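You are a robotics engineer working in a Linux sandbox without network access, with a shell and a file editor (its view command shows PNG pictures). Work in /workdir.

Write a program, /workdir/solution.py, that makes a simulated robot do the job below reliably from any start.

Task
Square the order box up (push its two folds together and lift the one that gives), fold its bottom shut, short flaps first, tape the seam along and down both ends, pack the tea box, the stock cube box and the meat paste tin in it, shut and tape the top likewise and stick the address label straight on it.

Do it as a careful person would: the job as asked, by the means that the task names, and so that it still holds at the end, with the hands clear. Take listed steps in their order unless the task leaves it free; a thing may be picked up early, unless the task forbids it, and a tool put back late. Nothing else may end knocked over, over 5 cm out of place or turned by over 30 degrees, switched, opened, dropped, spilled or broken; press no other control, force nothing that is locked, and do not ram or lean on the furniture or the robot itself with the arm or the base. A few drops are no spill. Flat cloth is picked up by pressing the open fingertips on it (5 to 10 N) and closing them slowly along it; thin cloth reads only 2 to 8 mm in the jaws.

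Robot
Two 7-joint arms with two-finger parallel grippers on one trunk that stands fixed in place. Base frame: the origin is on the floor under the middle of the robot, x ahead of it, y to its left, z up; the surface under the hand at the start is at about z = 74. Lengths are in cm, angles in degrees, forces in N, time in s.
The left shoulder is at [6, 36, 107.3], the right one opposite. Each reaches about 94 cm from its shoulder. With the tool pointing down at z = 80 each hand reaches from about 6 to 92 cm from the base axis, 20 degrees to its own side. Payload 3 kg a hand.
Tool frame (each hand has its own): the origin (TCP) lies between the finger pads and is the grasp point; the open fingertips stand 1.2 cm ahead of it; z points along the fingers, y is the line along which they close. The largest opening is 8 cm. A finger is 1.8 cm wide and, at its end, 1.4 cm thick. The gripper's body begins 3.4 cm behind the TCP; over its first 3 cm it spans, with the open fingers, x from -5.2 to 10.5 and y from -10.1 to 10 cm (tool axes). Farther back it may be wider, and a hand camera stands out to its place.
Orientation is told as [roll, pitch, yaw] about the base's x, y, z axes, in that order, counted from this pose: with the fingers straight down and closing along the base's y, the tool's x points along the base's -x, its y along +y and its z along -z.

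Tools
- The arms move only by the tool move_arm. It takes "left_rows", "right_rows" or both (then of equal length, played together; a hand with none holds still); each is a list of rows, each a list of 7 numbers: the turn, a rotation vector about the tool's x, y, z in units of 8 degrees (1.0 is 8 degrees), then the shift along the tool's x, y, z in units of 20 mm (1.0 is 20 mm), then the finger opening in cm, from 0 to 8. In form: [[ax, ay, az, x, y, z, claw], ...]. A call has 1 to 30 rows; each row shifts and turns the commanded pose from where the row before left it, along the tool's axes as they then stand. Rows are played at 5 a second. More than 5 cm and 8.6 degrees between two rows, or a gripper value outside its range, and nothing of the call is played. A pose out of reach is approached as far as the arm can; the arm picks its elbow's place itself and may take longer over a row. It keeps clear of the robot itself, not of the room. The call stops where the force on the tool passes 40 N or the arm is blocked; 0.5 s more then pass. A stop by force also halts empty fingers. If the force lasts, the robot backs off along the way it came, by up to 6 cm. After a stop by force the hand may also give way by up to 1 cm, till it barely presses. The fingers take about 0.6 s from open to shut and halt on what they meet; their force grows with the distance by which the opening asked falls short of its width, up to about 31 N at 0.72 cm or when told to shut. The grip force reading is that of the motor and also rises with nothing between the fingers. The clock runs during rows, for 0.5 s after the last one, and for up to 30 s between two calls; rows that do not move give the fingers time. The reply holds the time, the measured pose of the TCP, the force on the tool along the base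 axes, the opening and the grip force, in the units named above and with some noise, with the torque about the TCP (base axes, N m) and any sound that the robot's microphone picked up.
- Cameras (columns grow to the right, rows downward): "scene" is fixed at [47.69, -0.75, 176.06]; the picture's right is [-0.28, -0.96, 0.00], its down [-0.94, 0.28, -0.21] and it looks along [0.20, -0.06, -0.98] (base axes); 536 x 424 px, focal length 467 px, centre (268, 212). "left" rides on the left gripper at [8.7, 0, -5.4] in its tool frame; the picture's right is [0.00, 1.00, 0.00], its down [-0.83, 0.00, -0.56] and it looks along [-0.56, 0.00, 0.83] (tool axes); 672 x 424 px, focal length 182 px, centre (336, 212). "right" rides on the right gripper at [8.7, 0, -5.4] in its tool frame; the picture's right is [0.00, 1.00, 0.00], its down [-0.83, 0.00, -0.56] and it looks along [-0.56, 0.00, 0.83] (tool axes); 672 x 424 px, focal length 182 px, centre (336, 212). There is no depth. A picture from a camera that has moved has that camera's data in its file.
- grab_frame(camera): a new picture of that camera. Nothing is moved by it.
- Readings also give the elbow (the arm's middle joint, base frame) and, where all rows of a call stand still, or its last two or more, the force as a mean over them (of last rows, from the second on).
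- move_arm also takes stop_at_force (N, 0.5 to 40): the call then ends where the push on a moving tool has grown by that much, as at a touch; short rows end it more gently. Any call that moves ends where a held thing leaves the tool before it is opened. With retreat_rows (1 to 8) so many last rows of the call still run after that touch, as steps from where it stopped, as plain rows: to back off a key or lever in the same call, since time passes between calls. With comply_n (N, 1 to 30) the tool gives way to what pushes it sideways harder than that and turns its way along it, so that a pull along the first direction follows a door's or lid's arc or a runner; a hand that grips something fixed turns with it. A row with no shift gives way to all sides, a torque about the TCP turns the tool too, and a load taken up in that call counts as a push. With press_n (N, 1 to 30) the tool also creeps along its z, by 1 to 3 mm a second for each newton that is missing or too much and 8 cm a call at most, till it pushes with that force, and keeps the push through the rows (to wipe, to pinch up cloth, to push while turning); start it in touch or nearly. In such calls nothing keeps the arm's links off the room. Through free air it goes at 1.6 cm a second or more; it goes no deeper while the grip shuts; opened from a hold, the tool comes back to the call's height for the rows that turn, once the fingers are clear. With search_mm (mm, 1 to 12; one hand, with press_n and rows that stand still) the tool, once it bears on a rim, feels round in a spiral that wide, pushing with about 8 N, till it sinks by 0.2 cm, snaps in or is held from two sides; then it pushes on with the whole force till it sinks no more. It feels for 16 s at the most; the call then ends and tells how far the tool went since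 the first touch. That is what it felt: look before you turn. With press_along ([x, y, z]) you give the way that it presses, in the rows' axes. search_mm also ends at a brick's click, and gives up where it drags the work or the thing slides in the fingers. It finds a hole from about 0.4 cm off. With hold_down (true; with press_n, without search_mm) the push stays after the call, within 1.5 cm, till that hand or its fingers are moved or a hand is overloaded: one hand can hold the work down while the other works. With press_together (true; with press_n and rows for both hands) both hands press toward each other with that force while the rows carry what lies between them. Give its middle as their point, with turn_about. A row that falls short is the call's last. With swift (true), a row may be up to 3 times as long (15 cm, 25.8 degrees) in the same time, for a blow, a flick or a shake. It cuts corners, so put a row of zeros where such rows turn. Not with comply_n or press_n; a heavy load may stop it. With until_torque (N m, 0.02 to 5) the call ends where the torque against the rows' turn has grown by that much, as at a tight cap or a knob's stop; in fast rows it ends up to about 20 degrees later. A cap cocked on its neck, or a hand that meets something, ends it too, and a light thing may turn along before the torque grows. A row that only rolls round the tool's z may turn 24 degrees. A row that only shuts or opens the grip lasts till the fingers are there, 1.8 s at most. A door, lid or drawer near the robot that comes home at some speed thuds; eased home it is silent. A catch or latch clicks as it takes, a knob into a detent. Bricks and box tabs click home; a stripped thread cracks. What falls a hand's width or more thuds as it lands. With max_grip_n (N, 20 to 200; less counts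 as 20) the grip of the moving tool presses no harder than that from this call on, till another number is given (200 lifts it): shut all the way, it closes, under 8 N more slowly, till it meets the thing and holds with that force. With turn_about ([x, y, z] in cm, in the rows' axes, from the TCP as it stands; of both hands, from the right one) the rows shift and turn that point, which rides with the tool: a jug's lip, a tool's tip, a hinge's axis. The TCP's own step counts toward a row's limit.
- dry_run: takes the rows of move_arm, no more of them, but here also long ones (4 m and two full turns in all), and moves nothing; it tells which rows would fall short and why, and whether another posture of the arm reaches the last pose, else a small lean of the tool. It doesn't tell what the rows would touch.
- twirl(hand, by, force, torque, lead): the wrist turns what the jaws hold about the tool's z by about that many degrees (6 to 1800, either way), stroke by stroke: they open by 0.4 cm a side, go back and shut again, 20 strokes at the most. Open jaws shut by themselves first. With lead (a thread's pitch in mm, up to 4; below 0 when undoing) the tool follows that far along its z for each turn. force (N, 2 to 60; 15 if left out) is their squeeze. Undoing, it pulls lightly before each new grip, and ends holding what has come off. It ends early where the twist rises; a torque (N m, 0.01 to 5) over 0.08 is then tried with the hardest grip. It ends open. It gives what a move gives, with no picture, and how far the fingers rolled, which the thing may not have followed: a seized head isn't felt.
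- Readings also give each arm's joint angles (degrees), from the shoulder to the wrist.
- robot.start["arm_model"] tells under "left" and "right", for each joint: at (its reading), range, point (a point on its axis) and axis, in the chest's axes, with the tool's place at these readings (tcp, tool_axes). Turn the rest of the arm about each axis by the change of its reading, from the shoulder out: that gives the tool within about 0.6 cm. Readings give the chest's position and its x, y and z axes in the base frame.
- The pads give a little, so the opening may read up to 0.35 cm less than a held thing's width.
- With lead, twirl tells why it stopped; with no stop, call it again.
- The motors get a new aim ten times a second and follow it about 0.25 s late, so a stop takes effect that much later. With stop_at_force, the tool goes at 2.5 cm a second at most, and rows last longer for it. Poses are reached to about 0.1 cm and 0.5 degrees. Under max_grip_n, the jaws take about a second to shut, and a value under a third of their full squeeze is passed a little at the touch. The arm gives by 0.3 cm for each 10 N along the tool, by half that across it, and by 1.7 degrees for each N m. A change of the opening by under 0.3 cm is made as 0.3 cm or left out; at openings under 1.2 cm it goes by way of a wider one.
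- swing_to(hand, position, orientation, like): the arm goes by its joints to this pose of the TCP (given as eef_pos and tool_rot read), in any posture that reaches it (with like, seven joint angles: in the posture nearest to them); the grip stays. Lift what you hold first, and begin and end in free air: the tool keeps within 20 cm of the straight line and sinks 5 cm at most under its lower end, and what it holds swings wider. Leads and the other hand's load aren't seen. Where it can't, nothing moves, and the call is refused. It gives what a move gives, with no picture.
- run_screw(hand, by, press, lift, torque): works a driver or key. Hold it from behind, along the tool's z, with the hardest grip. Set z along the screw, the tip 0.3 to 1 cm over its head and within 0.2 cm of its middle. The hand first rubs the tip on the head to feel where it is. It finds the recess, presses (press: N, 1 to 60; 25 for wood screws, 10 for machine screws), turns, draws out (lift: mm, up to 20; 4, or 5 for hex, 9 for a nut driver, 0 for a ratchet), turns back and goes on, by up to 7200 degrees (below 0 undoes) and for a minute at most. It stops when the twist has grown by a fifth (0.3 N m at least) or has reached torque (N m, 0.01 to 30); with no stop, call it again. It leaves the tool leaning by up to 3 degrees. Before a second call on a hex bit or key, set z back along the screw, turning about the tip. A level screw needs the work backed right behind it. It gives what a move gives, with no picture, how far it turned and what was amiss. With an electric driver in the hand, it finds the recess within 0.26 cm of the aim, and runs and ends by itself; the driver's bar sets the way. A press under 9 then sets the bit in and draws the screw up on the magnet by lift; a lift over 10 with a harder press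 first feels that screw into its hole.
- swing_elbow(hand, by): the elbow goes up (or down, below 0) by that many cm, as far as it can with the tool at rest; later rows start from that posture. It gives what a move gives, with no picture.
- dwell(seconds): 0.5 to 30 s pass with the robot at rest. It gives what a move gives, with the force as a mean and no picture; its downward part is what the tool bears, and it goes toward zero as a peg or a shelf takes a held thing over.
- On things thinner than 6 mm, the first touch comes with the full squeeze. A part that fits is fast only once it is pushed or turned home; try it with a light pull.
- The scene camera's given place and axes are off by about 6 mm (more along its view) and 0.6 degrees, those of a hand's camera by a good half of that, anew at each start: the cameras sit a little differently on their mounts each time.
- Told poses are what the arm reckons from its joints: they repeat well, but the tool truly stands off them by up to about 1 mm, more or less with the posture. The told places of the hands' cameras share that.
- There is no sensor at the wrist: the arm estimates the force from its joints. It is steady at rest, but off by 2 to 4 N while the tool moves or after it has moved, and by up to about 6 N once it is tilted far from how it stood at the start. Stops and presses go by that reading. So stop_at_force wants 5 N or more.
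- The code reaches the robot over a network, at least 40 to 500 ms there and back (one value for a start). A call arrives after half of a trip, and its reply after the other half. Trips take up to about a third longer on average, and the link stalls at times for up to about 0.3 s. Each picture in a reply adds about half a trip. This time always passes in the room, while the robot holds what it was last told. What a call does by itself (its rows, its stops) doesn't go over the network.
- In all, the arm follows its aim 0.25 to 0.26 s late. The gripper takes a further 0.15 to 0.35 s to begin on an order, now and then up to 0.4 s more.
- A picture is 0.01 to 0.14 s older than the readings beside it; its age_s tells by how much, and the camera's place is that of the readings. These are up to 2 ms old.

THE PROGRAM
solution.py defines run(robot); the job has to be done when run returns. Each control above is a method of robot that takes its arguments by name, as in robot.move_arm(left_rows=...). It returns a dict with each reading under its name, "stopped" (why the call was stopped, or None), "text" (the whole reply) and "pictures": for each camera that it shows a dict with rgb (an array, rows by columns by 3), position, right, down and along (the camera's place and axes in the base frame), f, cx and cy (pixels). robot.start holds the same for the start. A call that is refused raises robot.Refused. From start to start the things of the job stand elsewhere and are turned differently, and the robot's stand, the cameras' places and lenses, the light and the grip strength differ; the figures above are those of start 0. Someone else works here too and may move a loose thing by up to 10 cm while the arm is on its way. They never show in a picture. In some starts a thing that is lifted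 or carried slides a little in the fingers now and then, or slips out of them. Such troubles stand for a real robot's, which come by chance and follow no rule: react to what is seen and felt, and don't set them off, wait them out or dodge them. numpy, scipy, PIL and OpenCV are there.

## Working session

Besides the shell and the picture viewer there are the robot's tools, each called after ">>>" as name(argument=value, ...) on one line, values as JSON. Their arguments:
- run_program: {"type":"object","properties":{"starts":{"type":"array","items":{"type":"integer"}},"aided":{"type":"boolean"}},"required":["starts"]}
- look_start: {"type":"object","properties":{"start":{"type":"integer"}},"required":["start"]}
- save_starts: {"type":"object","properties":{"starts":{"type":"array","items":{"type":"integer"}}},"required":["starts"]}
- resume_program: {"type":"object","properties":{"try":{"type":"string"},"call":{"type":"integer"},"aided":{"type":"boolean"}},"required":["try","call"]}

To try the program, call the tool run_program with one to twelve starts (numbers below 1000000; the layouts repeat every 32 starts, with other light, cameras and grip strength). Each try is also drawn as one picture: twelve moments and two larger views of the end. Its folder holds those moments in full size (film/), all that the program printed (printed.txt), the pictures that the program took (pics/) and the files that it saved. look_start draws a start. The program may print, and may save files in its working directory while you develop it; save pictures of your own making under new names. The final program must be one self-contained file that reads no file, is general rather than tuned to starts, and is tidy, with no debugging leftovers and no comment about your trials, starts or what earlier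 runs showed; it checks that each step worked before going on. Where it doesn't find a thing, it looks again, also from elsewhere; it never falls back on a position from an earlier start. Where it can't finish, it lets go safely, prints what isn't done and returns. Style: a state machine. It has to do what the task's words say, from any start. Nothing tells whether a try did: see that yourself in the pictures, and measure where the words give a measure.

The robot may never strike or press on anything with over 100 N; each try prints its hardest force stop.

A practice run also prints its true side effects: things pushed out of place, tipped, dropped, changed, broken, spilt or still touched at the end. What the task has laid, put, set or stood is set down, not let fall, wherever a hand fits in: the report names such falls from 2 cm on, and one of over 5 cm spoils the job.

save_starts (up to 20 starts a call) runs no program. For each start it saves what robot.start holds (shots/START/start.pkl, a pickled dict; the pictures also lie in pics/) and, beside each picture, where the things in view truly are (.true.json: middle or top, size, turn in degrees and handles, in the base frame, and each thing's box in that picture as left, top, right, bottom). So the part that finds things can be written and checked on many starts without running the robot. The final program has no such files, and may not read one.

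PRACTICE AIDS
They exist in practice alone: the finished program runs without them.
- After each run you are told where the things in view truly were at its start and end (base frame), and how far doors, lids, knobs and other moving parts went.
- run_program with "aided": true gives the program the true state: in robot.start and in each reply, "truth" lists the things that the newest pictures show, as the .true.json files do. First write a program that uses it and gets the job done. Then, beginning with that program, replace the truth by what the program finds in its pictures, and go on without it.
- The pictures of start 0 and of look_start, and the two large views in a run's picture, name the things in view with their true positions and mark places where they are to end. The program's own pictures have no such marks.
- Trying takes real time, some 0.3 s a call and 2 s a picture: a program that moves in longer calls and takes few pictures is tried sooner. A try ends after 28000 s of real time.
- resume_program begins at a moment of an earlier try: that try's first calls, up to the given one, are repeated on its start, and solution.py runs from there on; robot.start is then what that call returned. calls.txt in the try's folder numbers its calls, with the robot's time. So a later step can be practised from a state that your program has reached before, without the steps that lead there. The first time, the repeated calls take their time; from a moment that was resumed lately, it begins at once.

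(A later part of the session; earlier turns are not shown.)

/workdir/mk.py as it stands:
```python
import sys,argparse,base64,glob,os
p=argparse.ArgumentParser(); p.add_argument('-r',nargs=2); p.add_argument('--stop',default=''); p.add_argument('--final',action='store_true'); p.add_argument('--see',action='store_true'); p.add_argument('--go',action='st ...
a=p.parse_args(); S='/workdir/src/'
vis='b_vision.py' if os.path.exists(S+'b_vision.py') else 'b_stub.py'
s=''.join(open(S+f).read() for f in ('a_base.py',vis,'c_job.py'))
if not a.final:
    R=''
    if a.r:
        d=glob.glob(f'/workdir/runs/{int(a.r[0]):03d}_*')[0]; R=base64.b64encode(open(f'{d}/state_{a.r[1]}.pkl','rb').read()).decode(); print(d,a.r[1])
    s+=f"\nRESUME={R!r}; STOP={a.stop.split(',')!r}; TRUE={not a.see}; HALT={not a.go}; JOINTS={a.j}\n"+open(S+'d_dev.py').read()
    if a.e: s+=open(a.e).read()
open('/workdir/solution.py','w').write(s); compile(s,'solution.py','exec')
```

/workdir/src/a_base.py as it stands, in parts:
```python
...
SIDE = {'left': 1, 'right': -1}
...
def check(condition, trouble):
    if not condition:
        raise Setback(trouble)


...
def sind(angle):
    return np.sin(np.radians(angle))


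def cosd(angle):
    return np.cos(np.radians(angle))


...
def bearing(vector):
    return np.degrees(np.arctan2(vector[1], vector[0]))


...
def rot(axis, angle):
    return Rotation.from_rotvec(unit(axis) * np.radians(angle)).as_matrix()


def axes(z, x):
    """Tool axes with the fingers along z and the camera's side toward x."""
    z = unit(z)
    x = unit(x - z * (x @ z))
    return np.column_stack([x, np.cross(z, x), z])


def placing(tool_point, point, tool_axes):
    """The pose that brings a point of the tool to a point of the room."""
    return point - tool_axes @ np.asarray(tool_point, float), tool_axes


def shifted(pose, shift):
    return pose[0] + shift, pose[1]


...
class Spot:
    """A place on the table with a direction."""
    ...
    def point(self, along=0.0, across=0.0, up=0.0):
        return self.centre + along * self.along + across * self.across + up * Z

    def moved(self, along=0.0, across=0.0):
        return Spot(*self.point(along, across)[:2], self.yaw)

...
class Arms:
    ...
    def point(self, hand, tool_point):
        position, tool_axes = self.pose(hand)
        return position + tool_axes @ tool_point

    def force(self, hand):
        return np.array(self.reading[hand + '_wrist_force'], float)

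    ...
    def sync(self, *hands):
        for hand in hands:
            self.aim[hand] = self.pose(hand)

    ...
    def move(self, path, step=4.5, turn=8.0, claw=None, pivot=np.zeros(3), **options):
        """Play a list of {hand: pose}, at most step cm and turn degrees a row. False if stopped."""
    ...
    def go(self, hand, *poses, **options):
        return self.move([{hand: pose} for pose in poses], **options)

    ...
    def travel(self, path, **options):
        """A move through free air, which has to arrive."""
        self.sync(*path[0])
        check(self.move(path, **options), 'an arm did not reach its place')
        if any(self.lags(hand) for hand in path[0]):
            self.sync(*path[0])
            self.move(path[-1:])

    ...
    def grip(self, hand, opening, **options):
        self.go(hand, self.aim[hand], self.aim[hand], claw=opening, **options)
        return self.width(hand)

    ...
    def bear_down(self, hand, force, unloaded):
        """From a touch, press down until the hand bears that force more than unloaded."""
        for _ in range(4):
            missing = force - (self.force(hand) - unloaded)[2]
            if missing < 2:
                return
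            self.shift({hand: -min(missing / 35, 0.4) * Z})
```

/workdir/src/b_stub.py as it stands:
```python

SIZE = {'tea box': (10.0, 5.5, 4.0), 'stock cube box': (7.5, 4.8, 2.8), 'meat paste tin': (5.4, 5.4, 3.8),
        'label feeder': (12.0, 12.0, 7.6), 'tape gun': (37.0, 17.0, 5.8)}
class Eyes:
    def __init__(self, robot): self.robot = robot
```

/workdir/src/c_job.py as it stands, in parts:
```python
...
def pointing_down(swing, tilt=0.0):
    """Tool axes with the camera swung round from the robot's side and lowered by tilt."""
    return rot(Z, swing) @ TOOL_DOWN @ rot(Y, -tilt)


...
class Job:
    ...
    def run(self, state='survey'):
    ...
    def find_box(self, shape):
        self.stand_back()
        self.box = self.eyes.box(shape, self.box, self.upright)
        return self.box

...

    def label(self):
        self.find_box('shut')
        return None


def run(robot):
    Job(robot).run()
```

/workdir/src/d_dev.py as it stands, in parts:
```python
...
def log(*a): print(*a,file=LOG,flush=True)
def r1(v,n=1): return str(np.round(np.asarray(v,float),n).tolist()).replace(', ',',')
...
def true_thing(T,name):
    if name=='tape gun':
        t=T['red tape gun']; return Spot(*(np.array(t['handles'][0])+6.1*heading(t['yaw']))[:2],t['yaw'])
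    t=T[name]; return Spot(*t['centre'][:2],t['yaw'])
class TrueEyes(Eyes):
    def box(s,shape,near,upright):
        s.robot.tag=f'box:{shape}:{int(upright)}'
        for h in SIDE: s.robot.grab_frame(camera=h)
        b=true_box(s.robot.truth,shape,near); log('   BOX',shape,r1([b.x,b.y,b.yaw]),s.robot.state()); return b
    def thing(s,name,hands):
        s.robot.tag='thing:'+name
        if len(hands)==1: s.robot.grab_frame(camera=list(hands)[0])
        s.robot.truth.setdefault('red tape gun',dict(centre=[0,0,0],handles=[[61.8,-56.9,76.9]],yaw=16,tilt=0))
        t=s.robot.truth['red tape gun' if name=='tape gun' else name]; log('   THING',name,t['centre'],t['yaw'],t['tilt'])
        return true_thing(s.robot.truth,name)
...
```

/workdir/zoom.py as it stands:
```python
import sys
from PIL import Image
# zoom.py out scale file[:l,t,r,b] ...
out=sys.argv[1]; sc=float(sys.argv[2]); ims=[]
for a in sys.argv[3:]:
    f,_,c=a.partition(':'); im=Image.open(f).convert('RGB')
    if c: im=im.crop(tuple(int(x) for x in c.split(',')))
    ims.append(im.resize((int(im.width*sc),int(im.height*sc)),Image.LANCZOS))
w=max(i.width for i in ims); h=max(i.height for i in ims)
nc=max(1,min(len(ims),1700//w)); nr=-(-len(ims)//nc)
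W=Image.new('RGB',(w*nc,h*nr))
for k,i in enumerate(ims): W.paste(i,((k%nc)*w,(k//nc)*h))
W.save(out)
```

>>> resume_program(try="runs/055_start2", call=250, aided=true)

```text
start 2: the program ran to its end; ended at 577 s after 13 calls; force stops 0; side effects: none; picture: runs/057_start2/film.png
truly, at the start (base frame, cm): order box middle [66.0, 3.9, 74.2], turned -78.0 degrees; tea box middle [62.3, 26.2, 76.0], turned -25.0 degrees; order box inside top [61.6, 3.0, 82.8], turned -78.0 degrees; stock cube box middle [71.2, -34.9, 75.4], turned -179.0 degrees; meat paste tin middle [55.9, -30.9, 75.9], turned -151.0 degrees; address label middle [80.3, 27.4, 81.5], turned -104.0 degrees; order box left wall middle [65.3, 7.3, 74.9], turned to 2.0 degrees (shut 90.0, open 0.0); order box left bottom flap middle [56.5, 5.5, 74.9], turned to 0.0 degrees (shut 90.0, open 0.0); order box left top flap middle [74.1, 9.1, 74.9], turned to 0.0 degrees (shut 90.0, open 0.0); order box back bottom flap middle [60.2, -14.7, 75.2], turned to 0.0 degrees (shut 90.0, open 0.0); order box right bottom flap middle [61.3, -18.0, 74.5], turned to -0.0 degrees (shut 90.0, open 0.0); label feeder middle [82.8, 26.7, 77.7], turned -104.0 degrees; order box back wall middle [69.4, -12.8, 75.2], turned to 178.0 degrees (shut 90.0, open 0.0); order box front bottom flap middle [56.8, 2.0, 74.2], turned to 0.0 degrees (shut 90.0, open 0.0); order box right wall middle [70.1, -16.2, 74.5], turned to 2.0 degrees (shut 90.0, open 0.0); order box front top flap middle [75.2, 5.7, 74.2], turned to 0.0 degrees (shut 90.0, open 0.0)
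truly, at the end (base frame, cm): order box middle [61.6, -15.1, 79.2], turned 169.0 degrees; address label middle [80.3, 27.4, 81.5], turned -104.0 degrees; label feeder middle [82.8, 26.7, 77.7], turned -104.0 degrees; tea case middle [106.5, 32.0, 80.5], turned -86.0 degrees; order box front top flap middle [62.4, -10.8, 84.3], turned to 90.2 degrees (shut 90.0, open 0.0); order box right top flap middle [55.2, -4.9, 83.8], turned to 91.7 degrees (shut 90.0, open 0.0); order box back wall middle [64.2, 2.1, 79.2], turned to 92.2 degrees (shut 90.0, open 0.0); order box back top flap middle [63.4, -2.2, 84.3], turned to 90.3 degrees (shut 90.0, open 0.0); order box right wall middle [50.9, -4.2, 79.2], turned to 87.8 degrees (shut 90.0, open 0.0)
truly, parts that move: order box left wall turns from 90 (shut) to 0 (open) degrees: 2 at the start, 2 to 87.8 on the way, 87.8 at the end; order box left bottom flap turns from 90 (shut) to 0 (open) degrees: 0 at the start, 0 to 0 on the way, 0 at the end; order box left top flap turns from 90 (shut) to 0 (open) degrees: 0 at the start, 0 to 90.8 on the way, 90.8 at the end; order box back bottom flap turns from 90 (shut) to 0 (open) degrees: 0 at the start, 0 to 90 on the way, 90 at the end; order box right bottom flap turns from 90 (shut) to 0 (open) degrees: -0 at the start, -0 to -0 on the way, -0 at the end; order box back wall turns from 90 (shut) to 0 (open) degrees: 178 at the start, 92.2 to 178 on the way, 92.2 at the end; order box front bottom flap turns from 90 (shut) to 0 (open) degrees: 0 at the start, 0 to 90 on the way, 90 at the end; order box right wall turns from 90 (shut) to 0 (open) degrees: 2 at the start, 2 to 87.8 on the way, 87.8 at the end
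```

```bash
cd /workdir && cat runs/057_start2/log.txt | cut -c1-300; python zoom.py v/a.png 1.25 $(ls runs/057_start2/pics/*.png | tail -5)
```

```text
251 t555 l[49.0,15.6,39.1] F[1,0,0] w7.96 r[49.2,-28.4,39.0] F[4,-3,0] w8.00  
   BOX shut [62.8,-6.5,-10.9] bbf90 btf90 fbf90 ftf90 lbf90 ltf91 lw88 rbf90 rtf92 ([61.6, -15.1, 79.2], 169.0, 90)
254 t560 r[78.6,-9.2,14.2] F[2,-1,2] w8.00  
256 t567 r[45.2,-3.1,12.1] F[1,-1,1] w8.00  
{'name': 'address label', 'centre': [80.3, 27.4, 81.5], 'size': [7.6, 11.4, 0.0], 'yaw': -104.0, 'tilt': 0, 'foot_top_z': [81.4, 81.6]}
{'name': 'label feeder', 'centre': [82.8, 26.7, 77.7], 'size': [12.0, 11.8, 7.5], 'yaw': -104.0, 'tilt': 0, 'foot_top_z': [74.0, 81.5]}
258 t570 l[74.5,28.9,16.1] F[1,-1,2] w7.96 r[50.0,-28.5,39.0] F[0,-1,0] w8.00  
260 t573 l[70.7,29.7,8.9] F[0,0,1] w7.96  
262 t577 l[77.8,38.3,9.0] F[1,-1,0] w7.96  
END bbf90 btf90 fbf90 ftf90 lbf90 ltf91 lw88 rbf90 rtf92 ([61.6, -15.1, 79.2], 169.0, 90)
```

View /workdir/v/a.png

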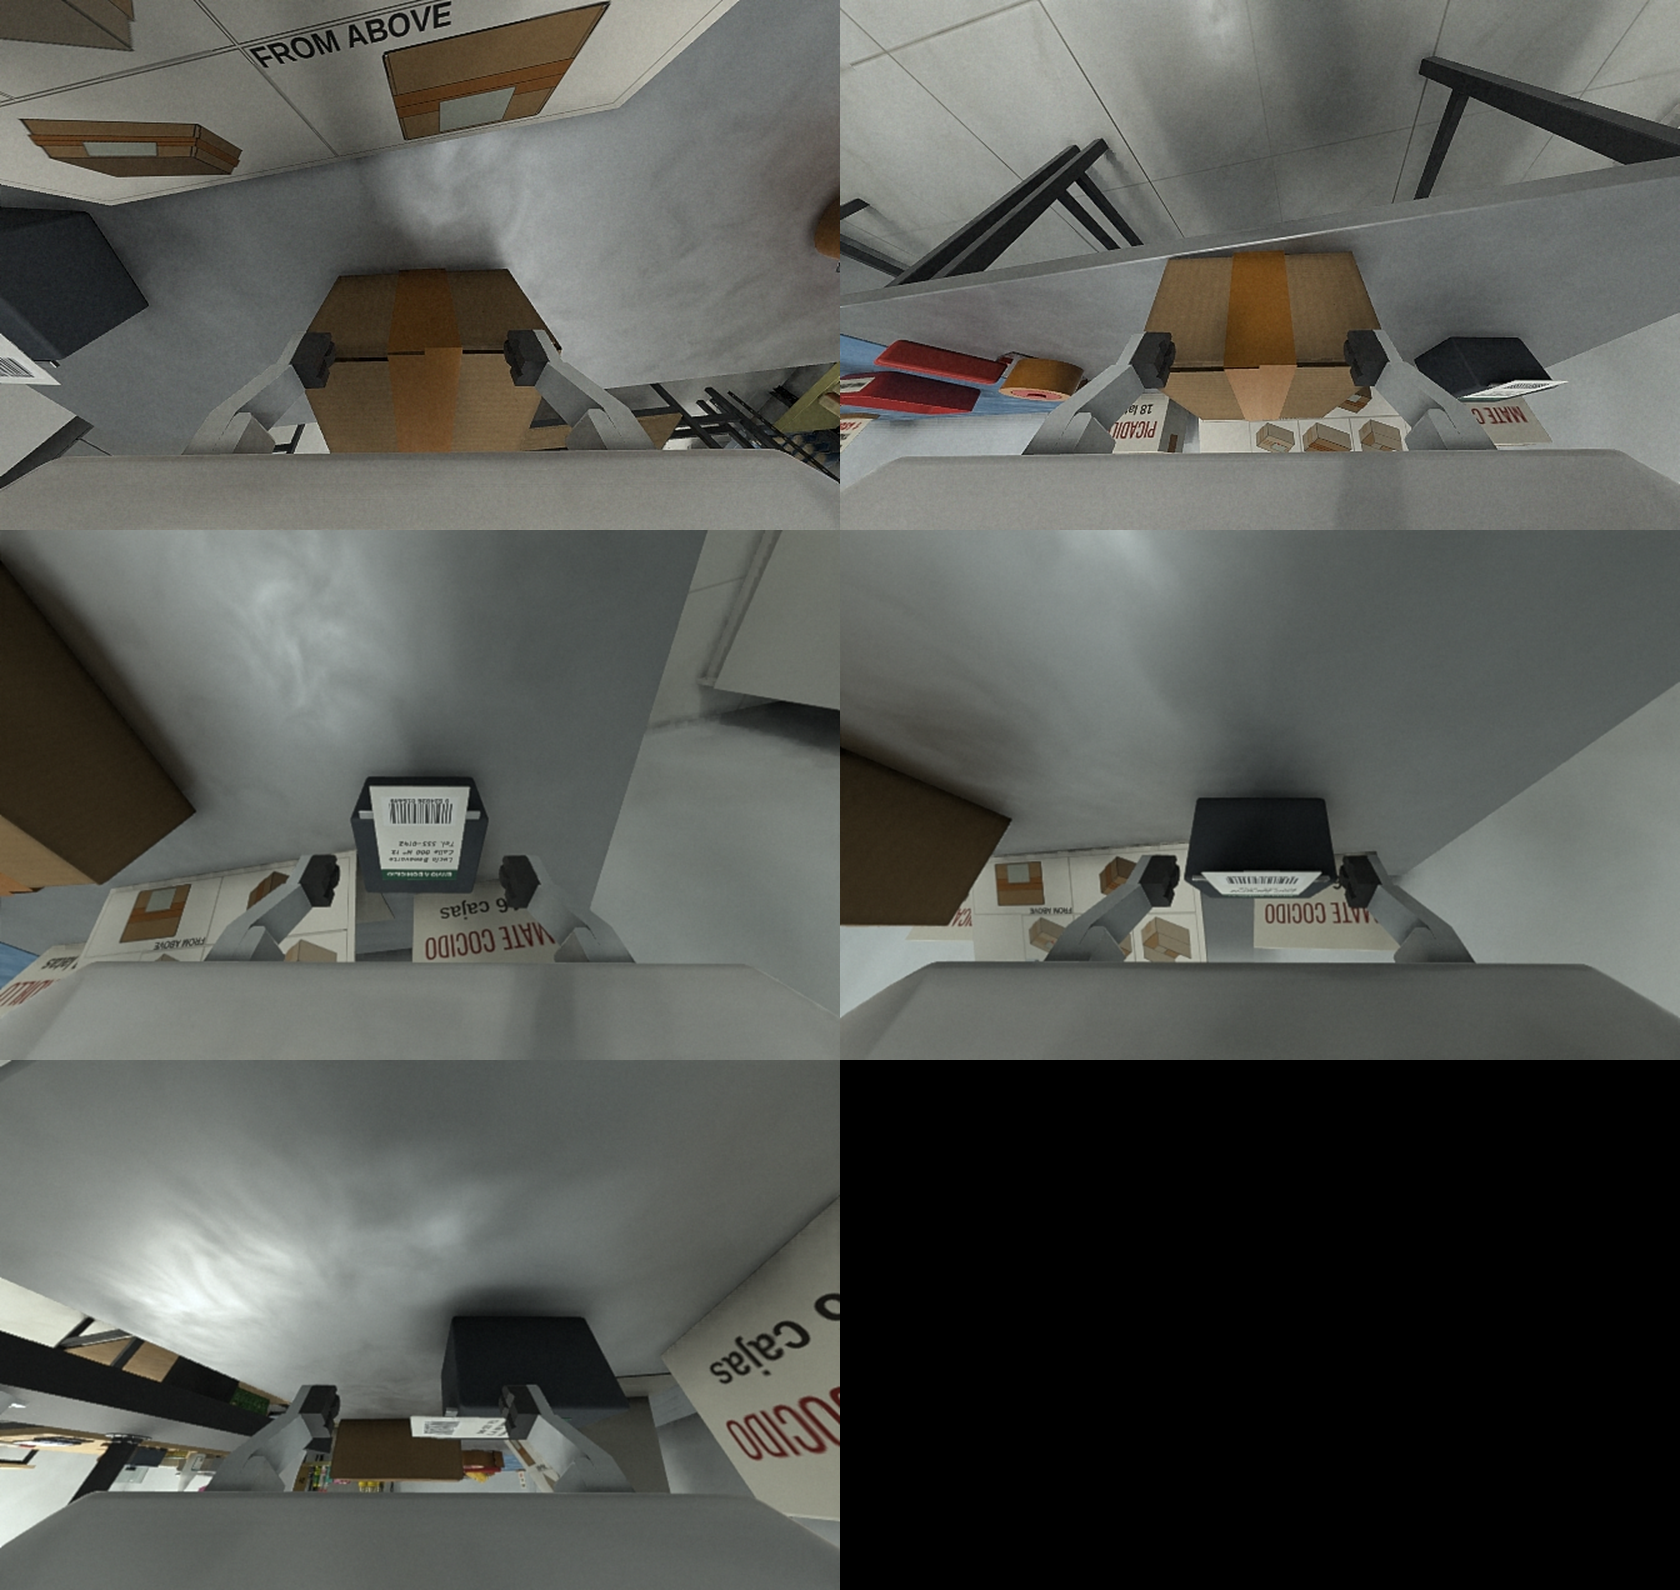

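```bash
cd /workdir && F=($(ls runs/057_start2/pics/*.png | tail -5)); python zoom.py v/a.png 3.6 ${F[0]}:230,195,460,365 ${F[1]}:220,185,450,355
```

```text
(no output)
```

View /workdir/v/a.png

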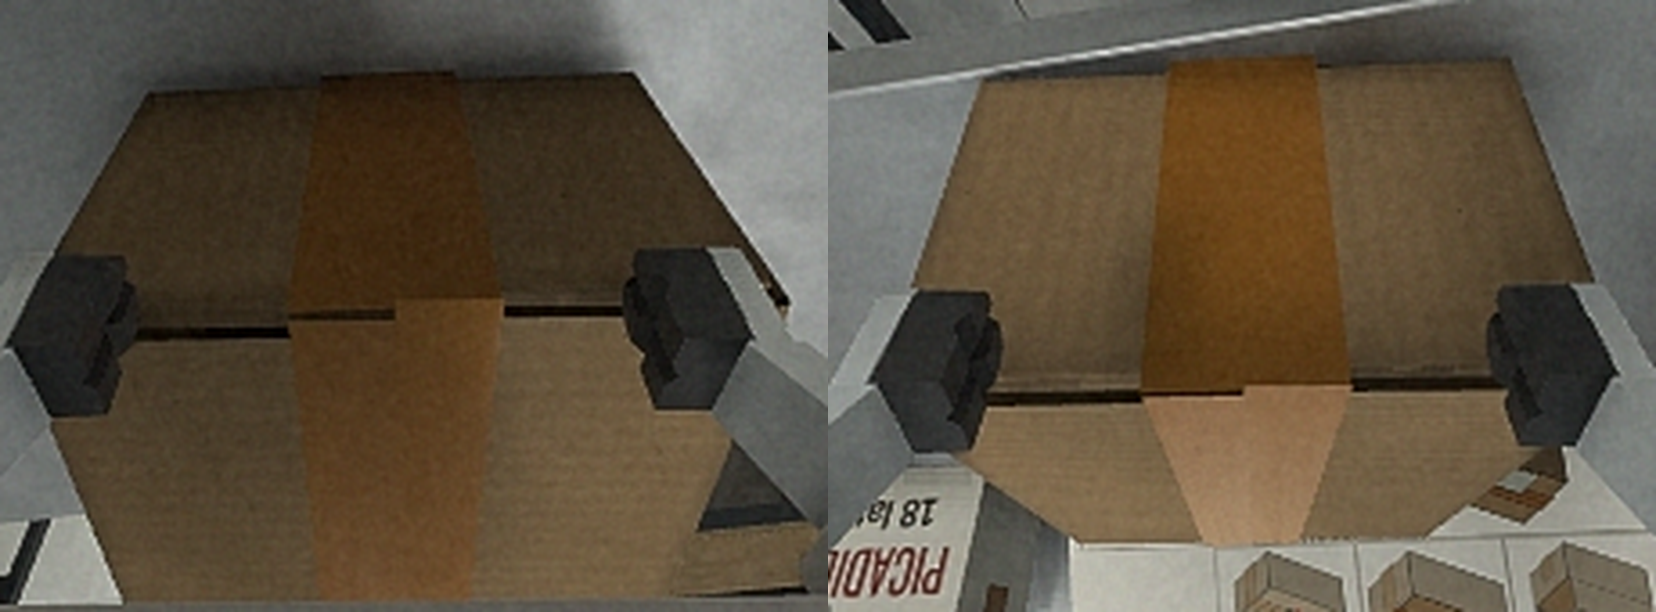

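```bash
cd /workdir
cat > e.py <<'EOF'
def experiment(job,spy):
    a=job.arms; box=job.find_box('shut')
    def T(p,**k): a.sync(*p[0]); a.move(p,**k)
    def see(*hs):
        for h in hs: spy.grab_frame(camera=h)
        t=spy.truth['address label']; log('  LABEL',t['centre'],t['yaw'],t['tilt'],t['size'],t.get('foot_top_z'),spy.truth['label feeder']['centre'])
    t=spy.truth['address label']
    L=Spot(*t['centre'][:2],t['yaw']+90)
    p=50
    R=axes(L.along*cosd(p)-Z*sind(p),L.across)
    tip=L.point(-3.8,0,7.8)
    P=lambda d=0*Z,back=0: placing((0,0,1.2+back),tip+d,R)
    T([{'left':P(6*Z,8),'right':(L.point(-10,-14,14),pointing_down(L.yaw+90,35))}],claw=5)
    a.go('left',P(back=4),P(),step=1)
    see('left','right')
    a.grip('left',0)
    see('left','right')
    a.go('left',P(3*Z+0.5*L.along),step=.5)
    see('left','right')
    a.go('left',P(7*Z+2*L.along),P(11*Z+2*L.along),step=.5)
    see('right')
    a.go('left',P(13*Z-5*L.along),step=1)
    see('left','right')
EOF
python mk.py -r 55 250 -e e.py -j
```

```text
/workdir/runs/055_start2 250
```

>>> resume_program(try="runs/055_start2", call=250, aided=true)

```text
start 2: the program ran to its end; ended at 577 s after 18 calls; force stops 0; side effects: order label is still touched; picture: runs/058_start2/film.png
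truly, at the start (base frame, cm): order box middle [66.0, 3.9, 74.2], turned -78.0 degrees; tea box middle [62.3, 26.2, 76.0], turned -25.0 degrees; order box inside top [61.6, 3.0, 82.8], turned -78.0 degrees; stock cube box middle [71.2, -34.9, 75.4], turned -179.0 degrees; meat paste tin middle [55.9, -30.9, 75.9], turned -151.0 degrees; address label middle [80.3, 27.4, 81.5], turned -104.0 degrees; order box left wall middle [65.3, 7.3, 74.9], turned to 2.0 degrees (shut 90.0, open 0.0); order box left bottom flap middle [56.5, 5.5, 74.9], turned to 0.0 degrees (shut 90.0, open 0.0); order box left top flap middle [74.1, 9.1, 74.9], turned to 0.0 degrees (shut 90.0, open 0.0); order box back bottom flap middle [60.2, -14.7, 75.2], turned to 0.0 degrees (shut 90.0, open 0.0); order box right bottom flap middle [61.3, -18.0, 74.5], turned to -0.0 degrees (shut 90.0, open 0.0); label feeder middle [82.8, 26.7, 77.7], turned -104.0 degrees; order box back wall middle [69.4, -12.8, 75.2], turned to 178.0 degrees (shut 90.0, open 0.0); order box front bottom flap middle [56.8, 2.0, 74.2], turned to 0.0 degrees (shut 90.0, open 0.0); order box right wall middle [70.1, -16.2, 74.5], turned to 2.0 degrees (shut 90.0, open 0.0); order box front top flap middle [75.2, 5.7, 74.2], turned to 0.0 degrees (shut 90.0, open 0.0)
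truly, at the end (base frame, cm): order box middle [61.6, -15.1, 79.2], turned 169.0 degrees; address label middle [73.7, 29.1, 91.4], turned -104.0 degrees; order box back wall middle [64.2, 2.1, 79.2], turned to 92.2 degrees (shut 90.0, open 0.0); order box back top flap middle [63.4, -2.2, 84.3], turned to 90.3 degrees (shut 90.0, open 0.0); label feeder middle [82.8, 26.7, 77.7], turned -104.0 degrees; order box right top flap middle [55.2, -4.9, 83.8], turned to 91.7 degrees (shut 90.0, open 0.0); order box right wall middle [50.9, -4.2, 79.2], turned to 87.8 degrees (shut 90.0, open 0.0); order box front top flap middle [62.4, -10.8, 84.3], turned to 90.2 degrees (shut 90.0, open 0.0); order box leaflet middle [96.0, -4.7, 87.3], turned -92.0 degrees; tea case middle [106.5, 32.0, 80.5], turned -86.0 degrees
truly, parts that move: order box left wall turns from 90 (shut) to 0 (open) degrees: 2 at the start, 2 to 87.8 on the way, 87.8 at the end; order box left bottom flap turns from 90 (shut) to 0 (open) degrees: 0 at the start, 0 to 0 on the way, 0 at the end; order box left top flap turns from 90 (shut) to 0 (open) degrees: 0 at the start, 0 to 90.8 on the way, 90.8 at the end; order box back bottom flap turns from 90 (shut) to 0 (open) degrees: 0 at the start, 0 to 0 on the way, 0 at the end; order box right bottom flap turns from 90 (shut) to 0 (open) degrees: -0 at the start, -0 to -0 on the way, -0 at the end; order box back wall turns from 90 (shut) to 0 (open) degrees: 178 at the start, 92.2 to 178 on the way, 92.2 at the end; order box front bottom flap turns from 90 (shut) to 0 (open) degrees: 0 at the start, 0 to 90 on the way, 90 at the end; order box right wall turns from 90 (shut) to 0 (open) degrees: 2 at the start, 2 to 87.8 on the way, 87.8 at the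 end
```

```bash
cd /workdir && cat runs/058_start2/log.txt | cut -c1-300; python zoom.py v/a.png 0.84 $(ls runs/058_start2/pics/*.png | tail -9)
```

```text
251 t555 l[49.1,15.6,39.1] F[1,0,1] w7.96[-0.1,-19.9,0.2] q[-4,-27,29,140,7,46,21] r[49.1,-28.4,39.0] F[3,-3,0] w8.00[-0.1,-19.7,-0.2] q[-129,39,145,145,-35,54,37]  
   BOX shut [62.8,-6.5,-10.9] bbf90 btf90 fbf90 ftf90 lbf90 ltf91 lw88 rbf90 rtf92 ([61.6, -15.1, 79.2], 169.0, 90)
254 t560 l[70.9,29.7,21.0] F[0,2,1] w4.99[40.0,0.4,-104.2] q[-22,24,19,124,-55,-7,-54] r[67.1,16.4,14.0] F[4,0,2] w4.99[-0.2,-35.0,76.2] q[-114,-58,140,77,81,46,-83]  
255 t563 l[75.8,28.4,8.8] F[1,0,1] w4.99[40.0,0.4,-104.2] q[3,44,-6,108,-48,-17,-53]  
  LABEL [80.3, 27.4, 81.5] -104.0 0 [7.6, 11.4, 0.0] [81.4, 81.6] [82.8, 26.7, 77.7]
258 t566 l[76.3,28.3,9.8] F[8,-1,13] w0.04[41.6,0.1,-104.3] q[4,44,-7,108,-48,-19,-53]  
  LABEL [79.5, 27.6, 84.4] -104.0 51 [7.6, 11.4, 0.0] [81.5, 87.3] [82.8, 26.7, 77.7]
261 t570 l[76.4,28.4,11.8] F[1,0,0] w0.04[40.1,0.2,-104.3] q[-4,41,1,108,-52,-13,-53]  
  LABEL [80.7, 27.4, 83.9] -104.0 23 [7.6, 11.4, 0.0] [81.5, 86.2] [82.8, 26.7, 77.7]
264 t574 l[77.8,28.1,19.6] F[0,0,0] w0.04[40.0,0.2,-104.3] q[-21,35,23,109,-50,0,-61]  
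  LABEL [80.4, 27.5, 89.4] -104.0 59 [7.6, 11.4, 0.0] [84.6, 94.1] [82.8, 26.7, 77.7]
266 t576 l[71.0,29.8,21.7] F[1,1,1] w0.04[40.1,0.2,-104.3] q[-25,23,23,124,-52,-6,-58]  
  LABEL [73.7, 29.1, 91.4] -104.0 59 [7.6, 11.4, 0.0] [86.6, 96.1] [82.8, 26.7, 77.7]
END bbf90 btf90 fbf90 ftf90 lbf90 ltf91 lw88 rbf90 rtf92 ([61.6, -15.1, 79.2], 169.0, 90)
```

View /workdir/v/a.png

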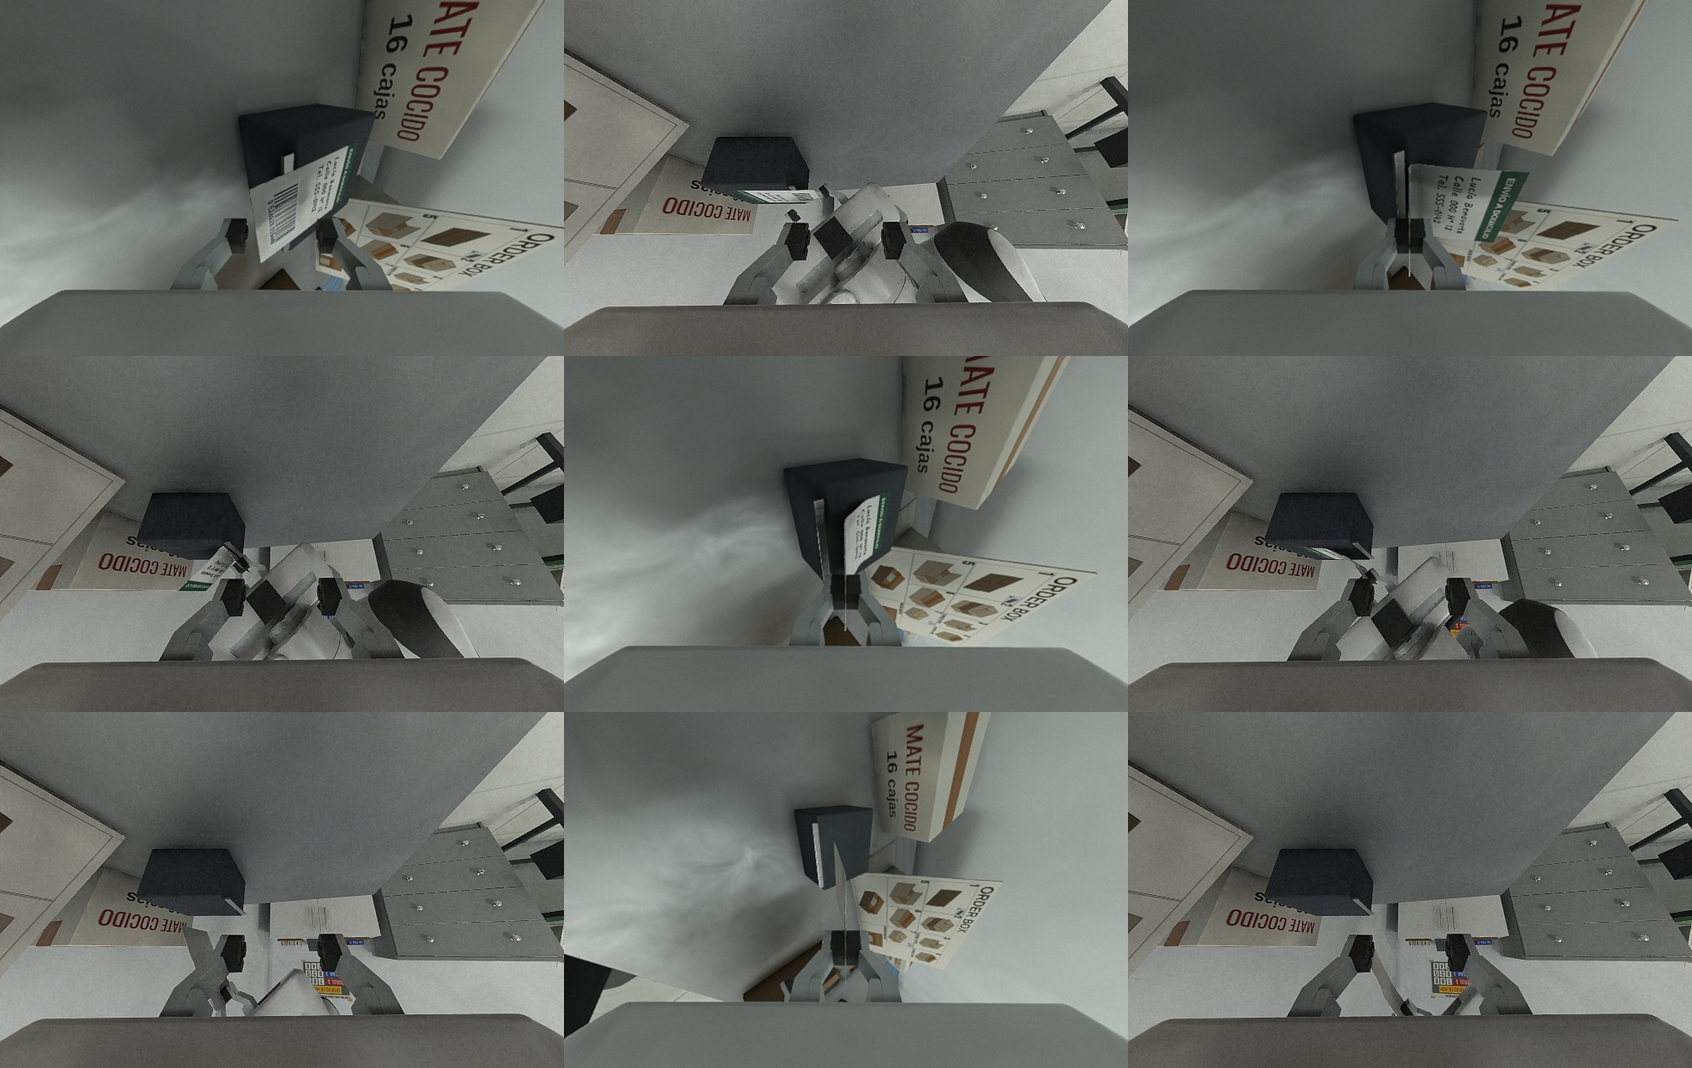

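```bash
cd /workdir && cat > e.py <<'EOF'
def experiment(job,spy):
    a=job.arms; box=job.find_box('shut')
    def T(p,**k): a.sync(*p[0]); a.move(p,**k)
    def see(*hs):
        for h in hs: spy.grab_frame(camera=h)
        t=spy.truth['address label']; d=np.array(t['centre'])-box.point(up=job.deck); log('  LABEL',t['centre'],t['yaw'],t['tilt'],t.get('foot_top_z'),'on box',r1([d@box.along,d@box.across,d[2]]))
    t=spy.truth['address label']
    L=Spot(*t['centre'][:2],t['yaw']+90)
    def P(S,al,up,p,ahead): return placing((0,0,ahead),S.point(al,0,up),axes(S.along*cosd(p)-Z*sind(p),S.across))
    a.travel([{'left':P(L,-3.8,13,50,9),'right':(L.point(-2,-16,17),pointing_down(L.yaw+90,20))}],claw=5)
    a.go('left',P(L,-3.8,7.8,50,5),P(L,-3.8,7.8,50,1.2),step=1)
    a.go('left',P(L,-1.9,7.65,50,3.3),step=.4,claw=2.5)
    see('right')
    a.grip('left',0)
    see('right')
    a.go('left',P(L,-1.9,11,50,3.3),P(L,-4,16,50,3.3),step=1)
    S=box.moved(0,4.3); D=job.deck
    a.travel([{'right':(box.point(0,-10,16),pointing_down(box.yaw+90,30))}])
    a.travel([{'left':P(L,-6,D+10,50,3.3)},{'left':P(S,6.3,D+2,45,10.9)}])
    see('left','right')
    a.go('left',P(S,6.3,D+0.8,45,10.9),step=.4)
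    see('right')
    a.go('left',P(S,1.9,D+1.6,50,7.1),step=.4)
    see('right')
    a.go('left',P(S,-1.9,D+0.15,60,3.3),step=.4)
    see('right')
    a.grip('left',2.5)
    see('right')
    a.go('left',P(S,-1.9,D+0.15,60,7.5),step=.4)
    a.go('left',P(S,-1.9,D+8,60,7.5))
    see('left','right')
    def W(al,up): return placing((0.9,0,1.2),S.point(al,0,D+up),pointing_down(S.yaw+180,0) if 0 else rot(S.across,25)@axes(-Z,S.along))
    def W(al,up): return placing((0.9,0,1.2),S.point(al,0,D+up),rot(S.across,-25)@axes(-Z,-S.along))
    a.travel([{'left':W(4.5,5)}],claw=3)
    a.go('left',W(4.5,0.3),W(4.5,-0.3),step=.5)
    a.go('left',W(-5,-0.3),step=.6)
    a.go('left',W(-5,10))
    see('left','right')
EOF
python mk.py -r 55 250 -e e.py
```

```text
/workdir/runs/055_start2 250
```

>>> resume_program(try="runs/055_start2", call=250, aided=true)

```text
start 2: the program ran to its end; ended at 597 s after 33 calls; force stops 0; side effects: none; picture: runs/059_start2/film.png
truly, at the start (base frame, cm): order box middle [66.0, 3.9, 74.2], turned -78.0 degrees; tea box middle [62.3, 26.2, 76.0], turned -25.0 degrees; order box inside top [61.6, 3.0, 82.8], turned -78.0 degrees; stock cube box middle [71.2, -34.9, 75.4], turned -179.0 degrees; meat paste tin middle [55.9, -30.9, 75.9], turned -151.0 degrees; address label middle [80.3, 27.4, 81.5], turned -104.0 degrees; order box left wall middle [65.3, 7.3, 74.9], turned to 2.0 degrees (shut 90.0, open 0.0); order box left bottom flap middle [56.5, 5.5, 74.9], turned to 0.0 degrees (shut 90.0, open 0.0); order box left top flap middle [74.1, 9.1, 74.9], turned to 0.0 degrees (shut 90.0, open 0.0); order box back bottom flap middle [60.2, -14.7, 75.2], turned to 0.0 degrees (shut 90.0, open 0.0); order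 box right bottom flap middle [61.3, -18.0, 74.5], turned to -0.0 degrees (shut 90.0, open 0.0); label feeder middle [82.8, 26.7, 77.7], turned -104.0 degrees; order box back wall middle [69.4, -12.8, 75.2], turned to 178.0 degrees (shut 90.0, open 0.0); order box front bottom flap middle [56.8, 2.0, 74.2], turned to 0.0 degrees (shut 90.0, open 0.0); order box right wall middle [70.1, -16.2, 74.5], turned to 2.0 degrees (shut 90.0, open 0.0); order box front top flap middle [75.2, 5.7, 74.2], turned to 0.0 degrees (shut 90.0, open 0.0)
truly, at the end (base frame, cm): order box middle [55.1, -14.3, 79.2], turned -180.0 degrees; address label middle [54.4, -1.3, 84.5], turned -90.0 degrees; order box front top flap middle [55.1, -10.0, 84.3], turned to 90.2 degrees (shut 90.0, open 0.0); order box back top flap middle [54.4, -1.2, 84.3], turned to 90.3 degrees (shut 90.0, open 0.0); order box left wall middle [66.9, -5.5, 79.2], turned to 87.8 degrees (shut 90.0, open 0.0); order box right top flap middle [46.9, -5.5, 83.8], turned to 91.7 degrees (shut 90.0, open 0.0); order box back wall middle [54.4, 3.1, 79.2], turned to 92.2 degrees (shut 90.0, open 0.0); order box front bottom flap middle [55.1, -10.0, 74.2], turned to 90.0 degrees (shut 90.0, open 0.0); order box right wall middle [42.6, -5.6, 79.2], turned to 87.8 degrees (shut 90.0, open 0.0); order box leaflet middle [96.0, -4.7, 87.3], turned -92.0 degrees; red tape gun middle [70.5, -52.5, 76.9], turned 16.0 degrees; label feeder middle [82.8, 26.7, 77.7], turned -104.0 degrees
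truly, parts that move: order box left wall turns from 90 (shut) to 0 (open) degrees: 2 at the start, 2 to 87.8 on the way, 87.8 at the end; order box left bottom flap turns from 90 (shut) to 0 (open) degrees: 0 at the start, 0 to 0 on the way, 0 at the end; order box left top flap turns from 90 (shut) to 0 (open) degrees: 0 at the start, 0 to 90.8 on the way, 90.7 at the end; order box back bottom flap turns from 90 (shut) to 0 (open) degrees: 0 at the start, 0 to 0 on the way, 0 at the end; order box right bottom flap turns from 90 (shut) to 0 (open) degrees: -0 at the start, -0 to -0 on the way, -0 at the end; order box back wall turns from 90 (shut) to 0 (open) degrees: 178 at the start, 92.2 to 178 on the way, 92.2 at the end; order box front bottom flap turns from 90 (shut) to 0 (open) degrees: 0 at the start, 0 to 90 on the way, 90 at the end; order box right wall turns from 90 (shut) to 0 (open) degrees: 2 at the start, 2 to 87.8 on the way, 87.8 at the end
```

```bash
cd /workdir && cat runs/059_start2/log.txt | cut -c1-200; python zoom.py v/a.png 1.2 $(ls runs/059_start2/pics/*.png | tail -12 | sed 's/$/:160,110,510,350/')
```

```text
251 t555 l[49.0,15.6,39.1] F[1,0,0] w7.96 r[49.2,-28.4,39.0] F[4,-3,0] w8.00  
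   BOX shut [62.8,-6.5,-10.9] bbf90 btf90 fbf90 ftf90 lbf90 ltf91 lw88 rbf90 rtf92 ([61.6, -15.1, 79.2], 169.0, 90)
254 t559 l[71.1,29.6,19.9] F[1,1,0] w4.99 r[74.5,12.6,17.2] F[3,-2,2] w4.99  
255 t560 l[71.1,29.8,19.9] F[1,1,0] w4.99 r[74.5,12.4,17.1] F[3,-1,3] w4.99  
256 t563 l[75.9,28.5,8.8] F[1,1,1] w4.99  
257 t564 l[76.5,28.4,10.2] F[1,0,0] w2.69  
  LABEL [80.5, 27.3, 82.6] -104.0 10 [81.5, 83.8] on box [10.9,36.5,-2.0]
259 t566 l[76.4,28.4,10.2] F[1,0,0] w0.04  
  LABEL [80.6, 27.3, 83.3] -104.0 8 [81.5, 85.0] on box [11.0,36.5,-1.3]
261 t569 l[74.4,28.9,18.5] F[1,0,0] w0.04  
262 t571 r[61.0,-16.5,16.0] F[2,-2,3] w4.99  
263 t574 l[62.3,-2.0,20.4] F[0,1,1] w0.04  
  LABEL [65.0, -2.6, 90.6] -101.0 55 [86.1, 95.1] on box [1.4,4.2,6.0]
266 t576 l[62.3,-2.0,19.3] F[0,1,2] w0.04  
  LABEL [65.0, -2.6, 89.4] -101.0 55 [84.9, 94.0] on box [1.4,4.2,4.8]
268 t577 l[61.0,-1.7,17.8] F[0,0,1] w0.04  
  LABEL [64.3, -2.4, 88.5] -101.0 46 [84.5, 92.6] on box [0.6,4.3,3.9]
270 t580 l[60.2,-1.6,13.7] F[0,0,1] w0.04  
  LABEL [64.3, -2.4, 86.5] -101.0 12 [84.5, 88.6] on box [0.6,4.3,1.9]
272 t582 l[60.2,-1.6,13.7] F[0,0,1] w2.54  
  LABEL [63.7, -2.3, 86.2] -101.0 22 [84.5, 87.8] on box [0.0,4.3,1.6]
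274 t585 l[58.2,-1.2,17.4] F[1,0,-1] w2.54  
275 t586 l[58.1,-1.2,25.2] F[0,0,0] w2.54  
  LABEL [63.2, -2.2, 84.5] -101.0 1 [84.4, 84.6] on box [-0.5,4.3,-0.1]
278 t589 l[68.4,-3.2,17.1] F[1,2,1] w3.04  
279 t592 l[68.5,-3.2,12.0] F[-2,2,6] w3.04  
280 t596 l[59.2,-1.4,12.0] F[5,1,6] w3.04  
281 t597 l[59.1,-1.3,22.0] F[2,1,0] w3.04  
  LABEL [54.4, -1.3, 84.5] -90.0 0 [84.4, 84.6] on box [-9.3,3.5,-0.1]
END bbf90 btf90 fbf90 ftf90 lbf90 ltf91 lw88 rbf90 rtf92 ([55.1, -14.3, 79.2], -180.0, 90)
```

View /workdir/v/a.png

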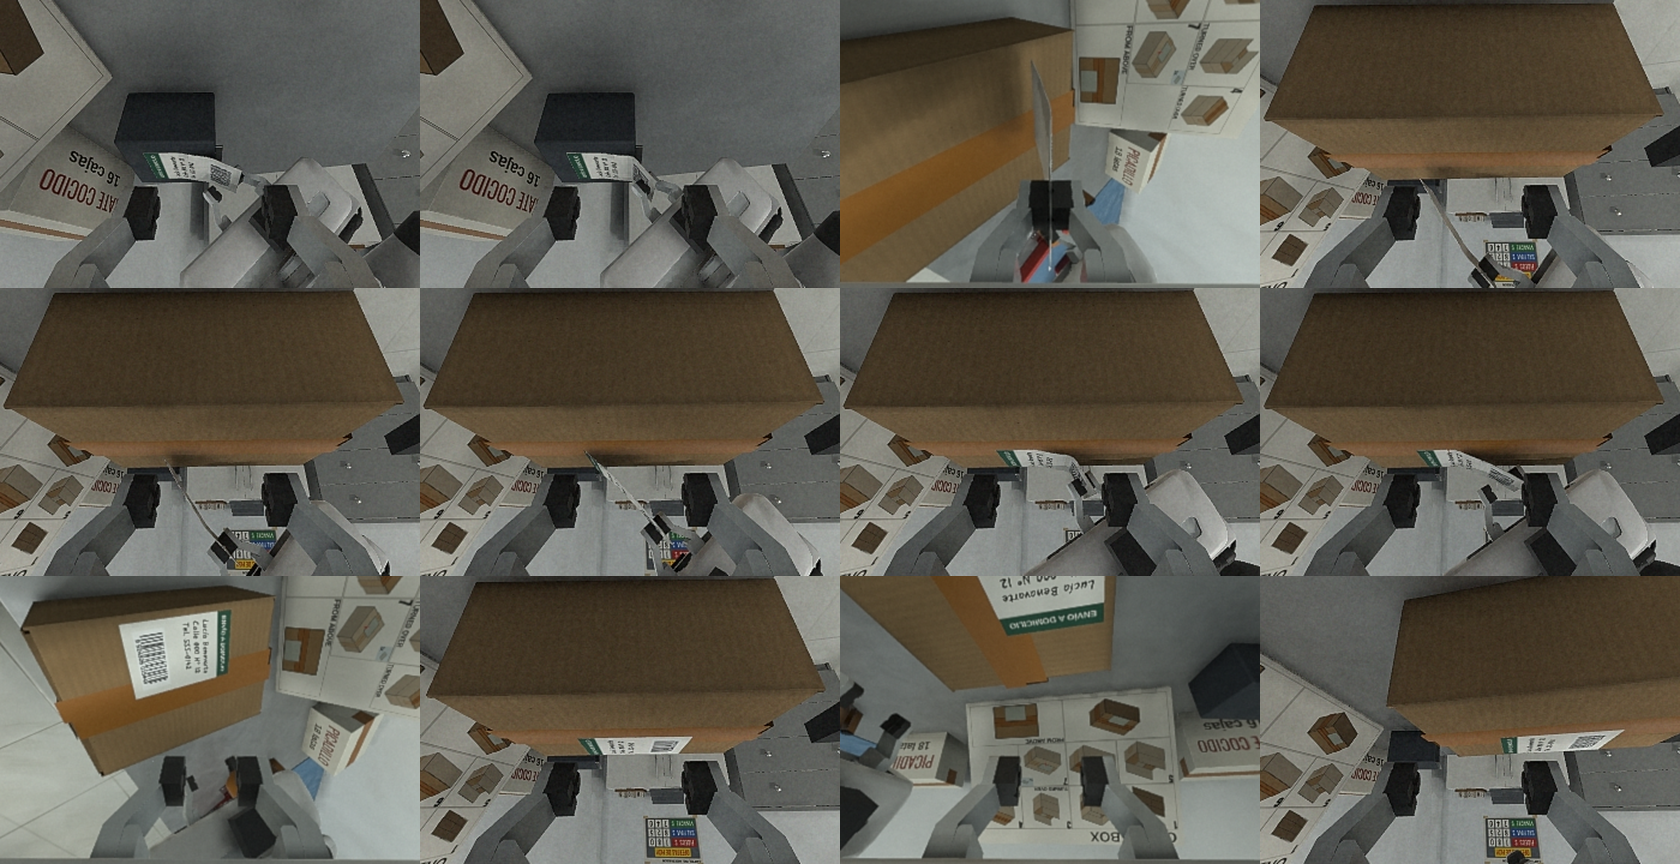

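```bash
cd /workdir
python - <<'EOF'
p='src/c_job.py'; s=open(p).read()
a=s.index("    def label(self):"); b=s.index("def run(robot):")
s=s[:a]+'''    def label(self):
        """Pinch the end that stands out of the feeder and lay the label down, far end first."""
        arms = self.arms
        self.find_box('shut')

        def pose(spot, along, up, pitch, ahead):
            """The point that far ahead of the TCP goes to the place given."""
            return placing((0, 0, ahead), spot.point(along, 0, up),
                           axes(spot.along * cosd(pitch) - Z * sind(pitch), spot.across))

        label = self.eyes.thing('label', SIDE)
        arms.travel([{'left': pose(label, -3.8, 13, 50, 9)}], claw=5)
        label = self.eyes.thing('label', ['left'])
        check(arms.go('left', pose(label, -3.8, 7.8, 50, 5), pose(label, -3.8, 7.8, 50, 1.2), step=0.5, stop_at_force=8),
              'the hand met something at the feeder')
        arms.go('left', pose(label, -1.9, 7.65, 50, 3.3), step=0.4, claw=2.5)
        arms.grip('left', 0)
        arms.go('left', pose(label, -1.9, 11, 50, 3.3), pose(label, -6, self.deck + 11, 50, 3.3), step=1.5)

        flap = self.box.moved(0, 4.3)
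        arms.travel([{'left': pose(flap, 6.6, self.deck + 4, 45, 10.9)}], step=3)
        self.box = self.eyes.box('shut', self.box, True)
        flap = self.box.moved(0, 4.3)
        arms.go('left', pose(flap, 6.6, self.deck + 2, 45, 10.9), pose(flap, 6.6, self.deck + 0.8, 45, 10.9),
                pose(flap, 2.2, self.deck + 1.6, 50, 7.1), pose(flap, -1.6, self.deck + 0.15, 60, 3.3), step=0.4)
        arms.grip('left', 2.5)
        arms.go('left', pose(flap, -1.6, self.deck + 0.15, 60, 7.5), step=0.4)
        arms.go('left', pose(flap, -1.6, self.deck + 8, 60, 7.5))
        return 'smooth_label'

    def smooth_label(self):
        """Rub the label on from its middle outward, by spreading the fingertips on it."""
        arms = self.arms
        self.find_box('shut')
        label = self.eyes.thing('label', SIDE)
        for across in (0.9, -0.9, 2.7, -2.7):
            touch = placing((0, 0, 1.2), label.point(0, across, self.deck), pointing_down(label.yaw - 90))
            arms.travel([{'left': shifted(touch, 1.5 * Z)}], claw=0.3)
            unloaded = arms.force('left')
            arms.go('left', shifted(touch, -0.3 * Z), step=0.4)
            arms.bear_down('left', 12, unloaded)
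            arms.grip('left', 8)
            arms.go('left', shifted(touch, 1.5 * Z))
        self.find_box('shut')
        self.eyes.thing('label', SIDE)
        self.done.append('stick the label on')
        return None


'''+s[b:]
open(p,'w').write(s)
p='src/d_dev.py'; s=open(p).read()
s=s.replace("    t=T[name]; return","    if name=='label':\n        t=T['address label']; return Spot(*t['centre'][:2],t['yaw']+90)\n    t=T[name]; return")
s=s.replace("t=s.robot.truth['red tape gun' if name=='tape gun' else name]","t=s.robot.truth[{'tape gun':'red tape gun','label':'address label'}.get(name,name)]")
open(p,'w').write(s)
EOF
cat > e.py <<'EOF'
def experiment(job,spy):
    a=job.arms
    for x,y,z,sw,ti in ((53,22,39,0,20),(47,24,28,0,45),(58,30,30,-45,25),(66,32,30,-85,15),(66,26,28,-30,-5),(62,24,32,25,10),(53,22,39,0,20)):
        a.travel([{h:(np.array([x,y*s-4,74+z],float),pointing_down(sw*s,ti)) for h,s in SIDE.items()}],claw=8)
        for h in SIDE: spy.grab_frame(camera=h)
EOF
python mk.py -e e.py -j; python -c "import cv2; print(cv2.__version__, hasattr(cv2,'SIFT_create'))"; nproc
```

```text
4.12.0 True
2
```

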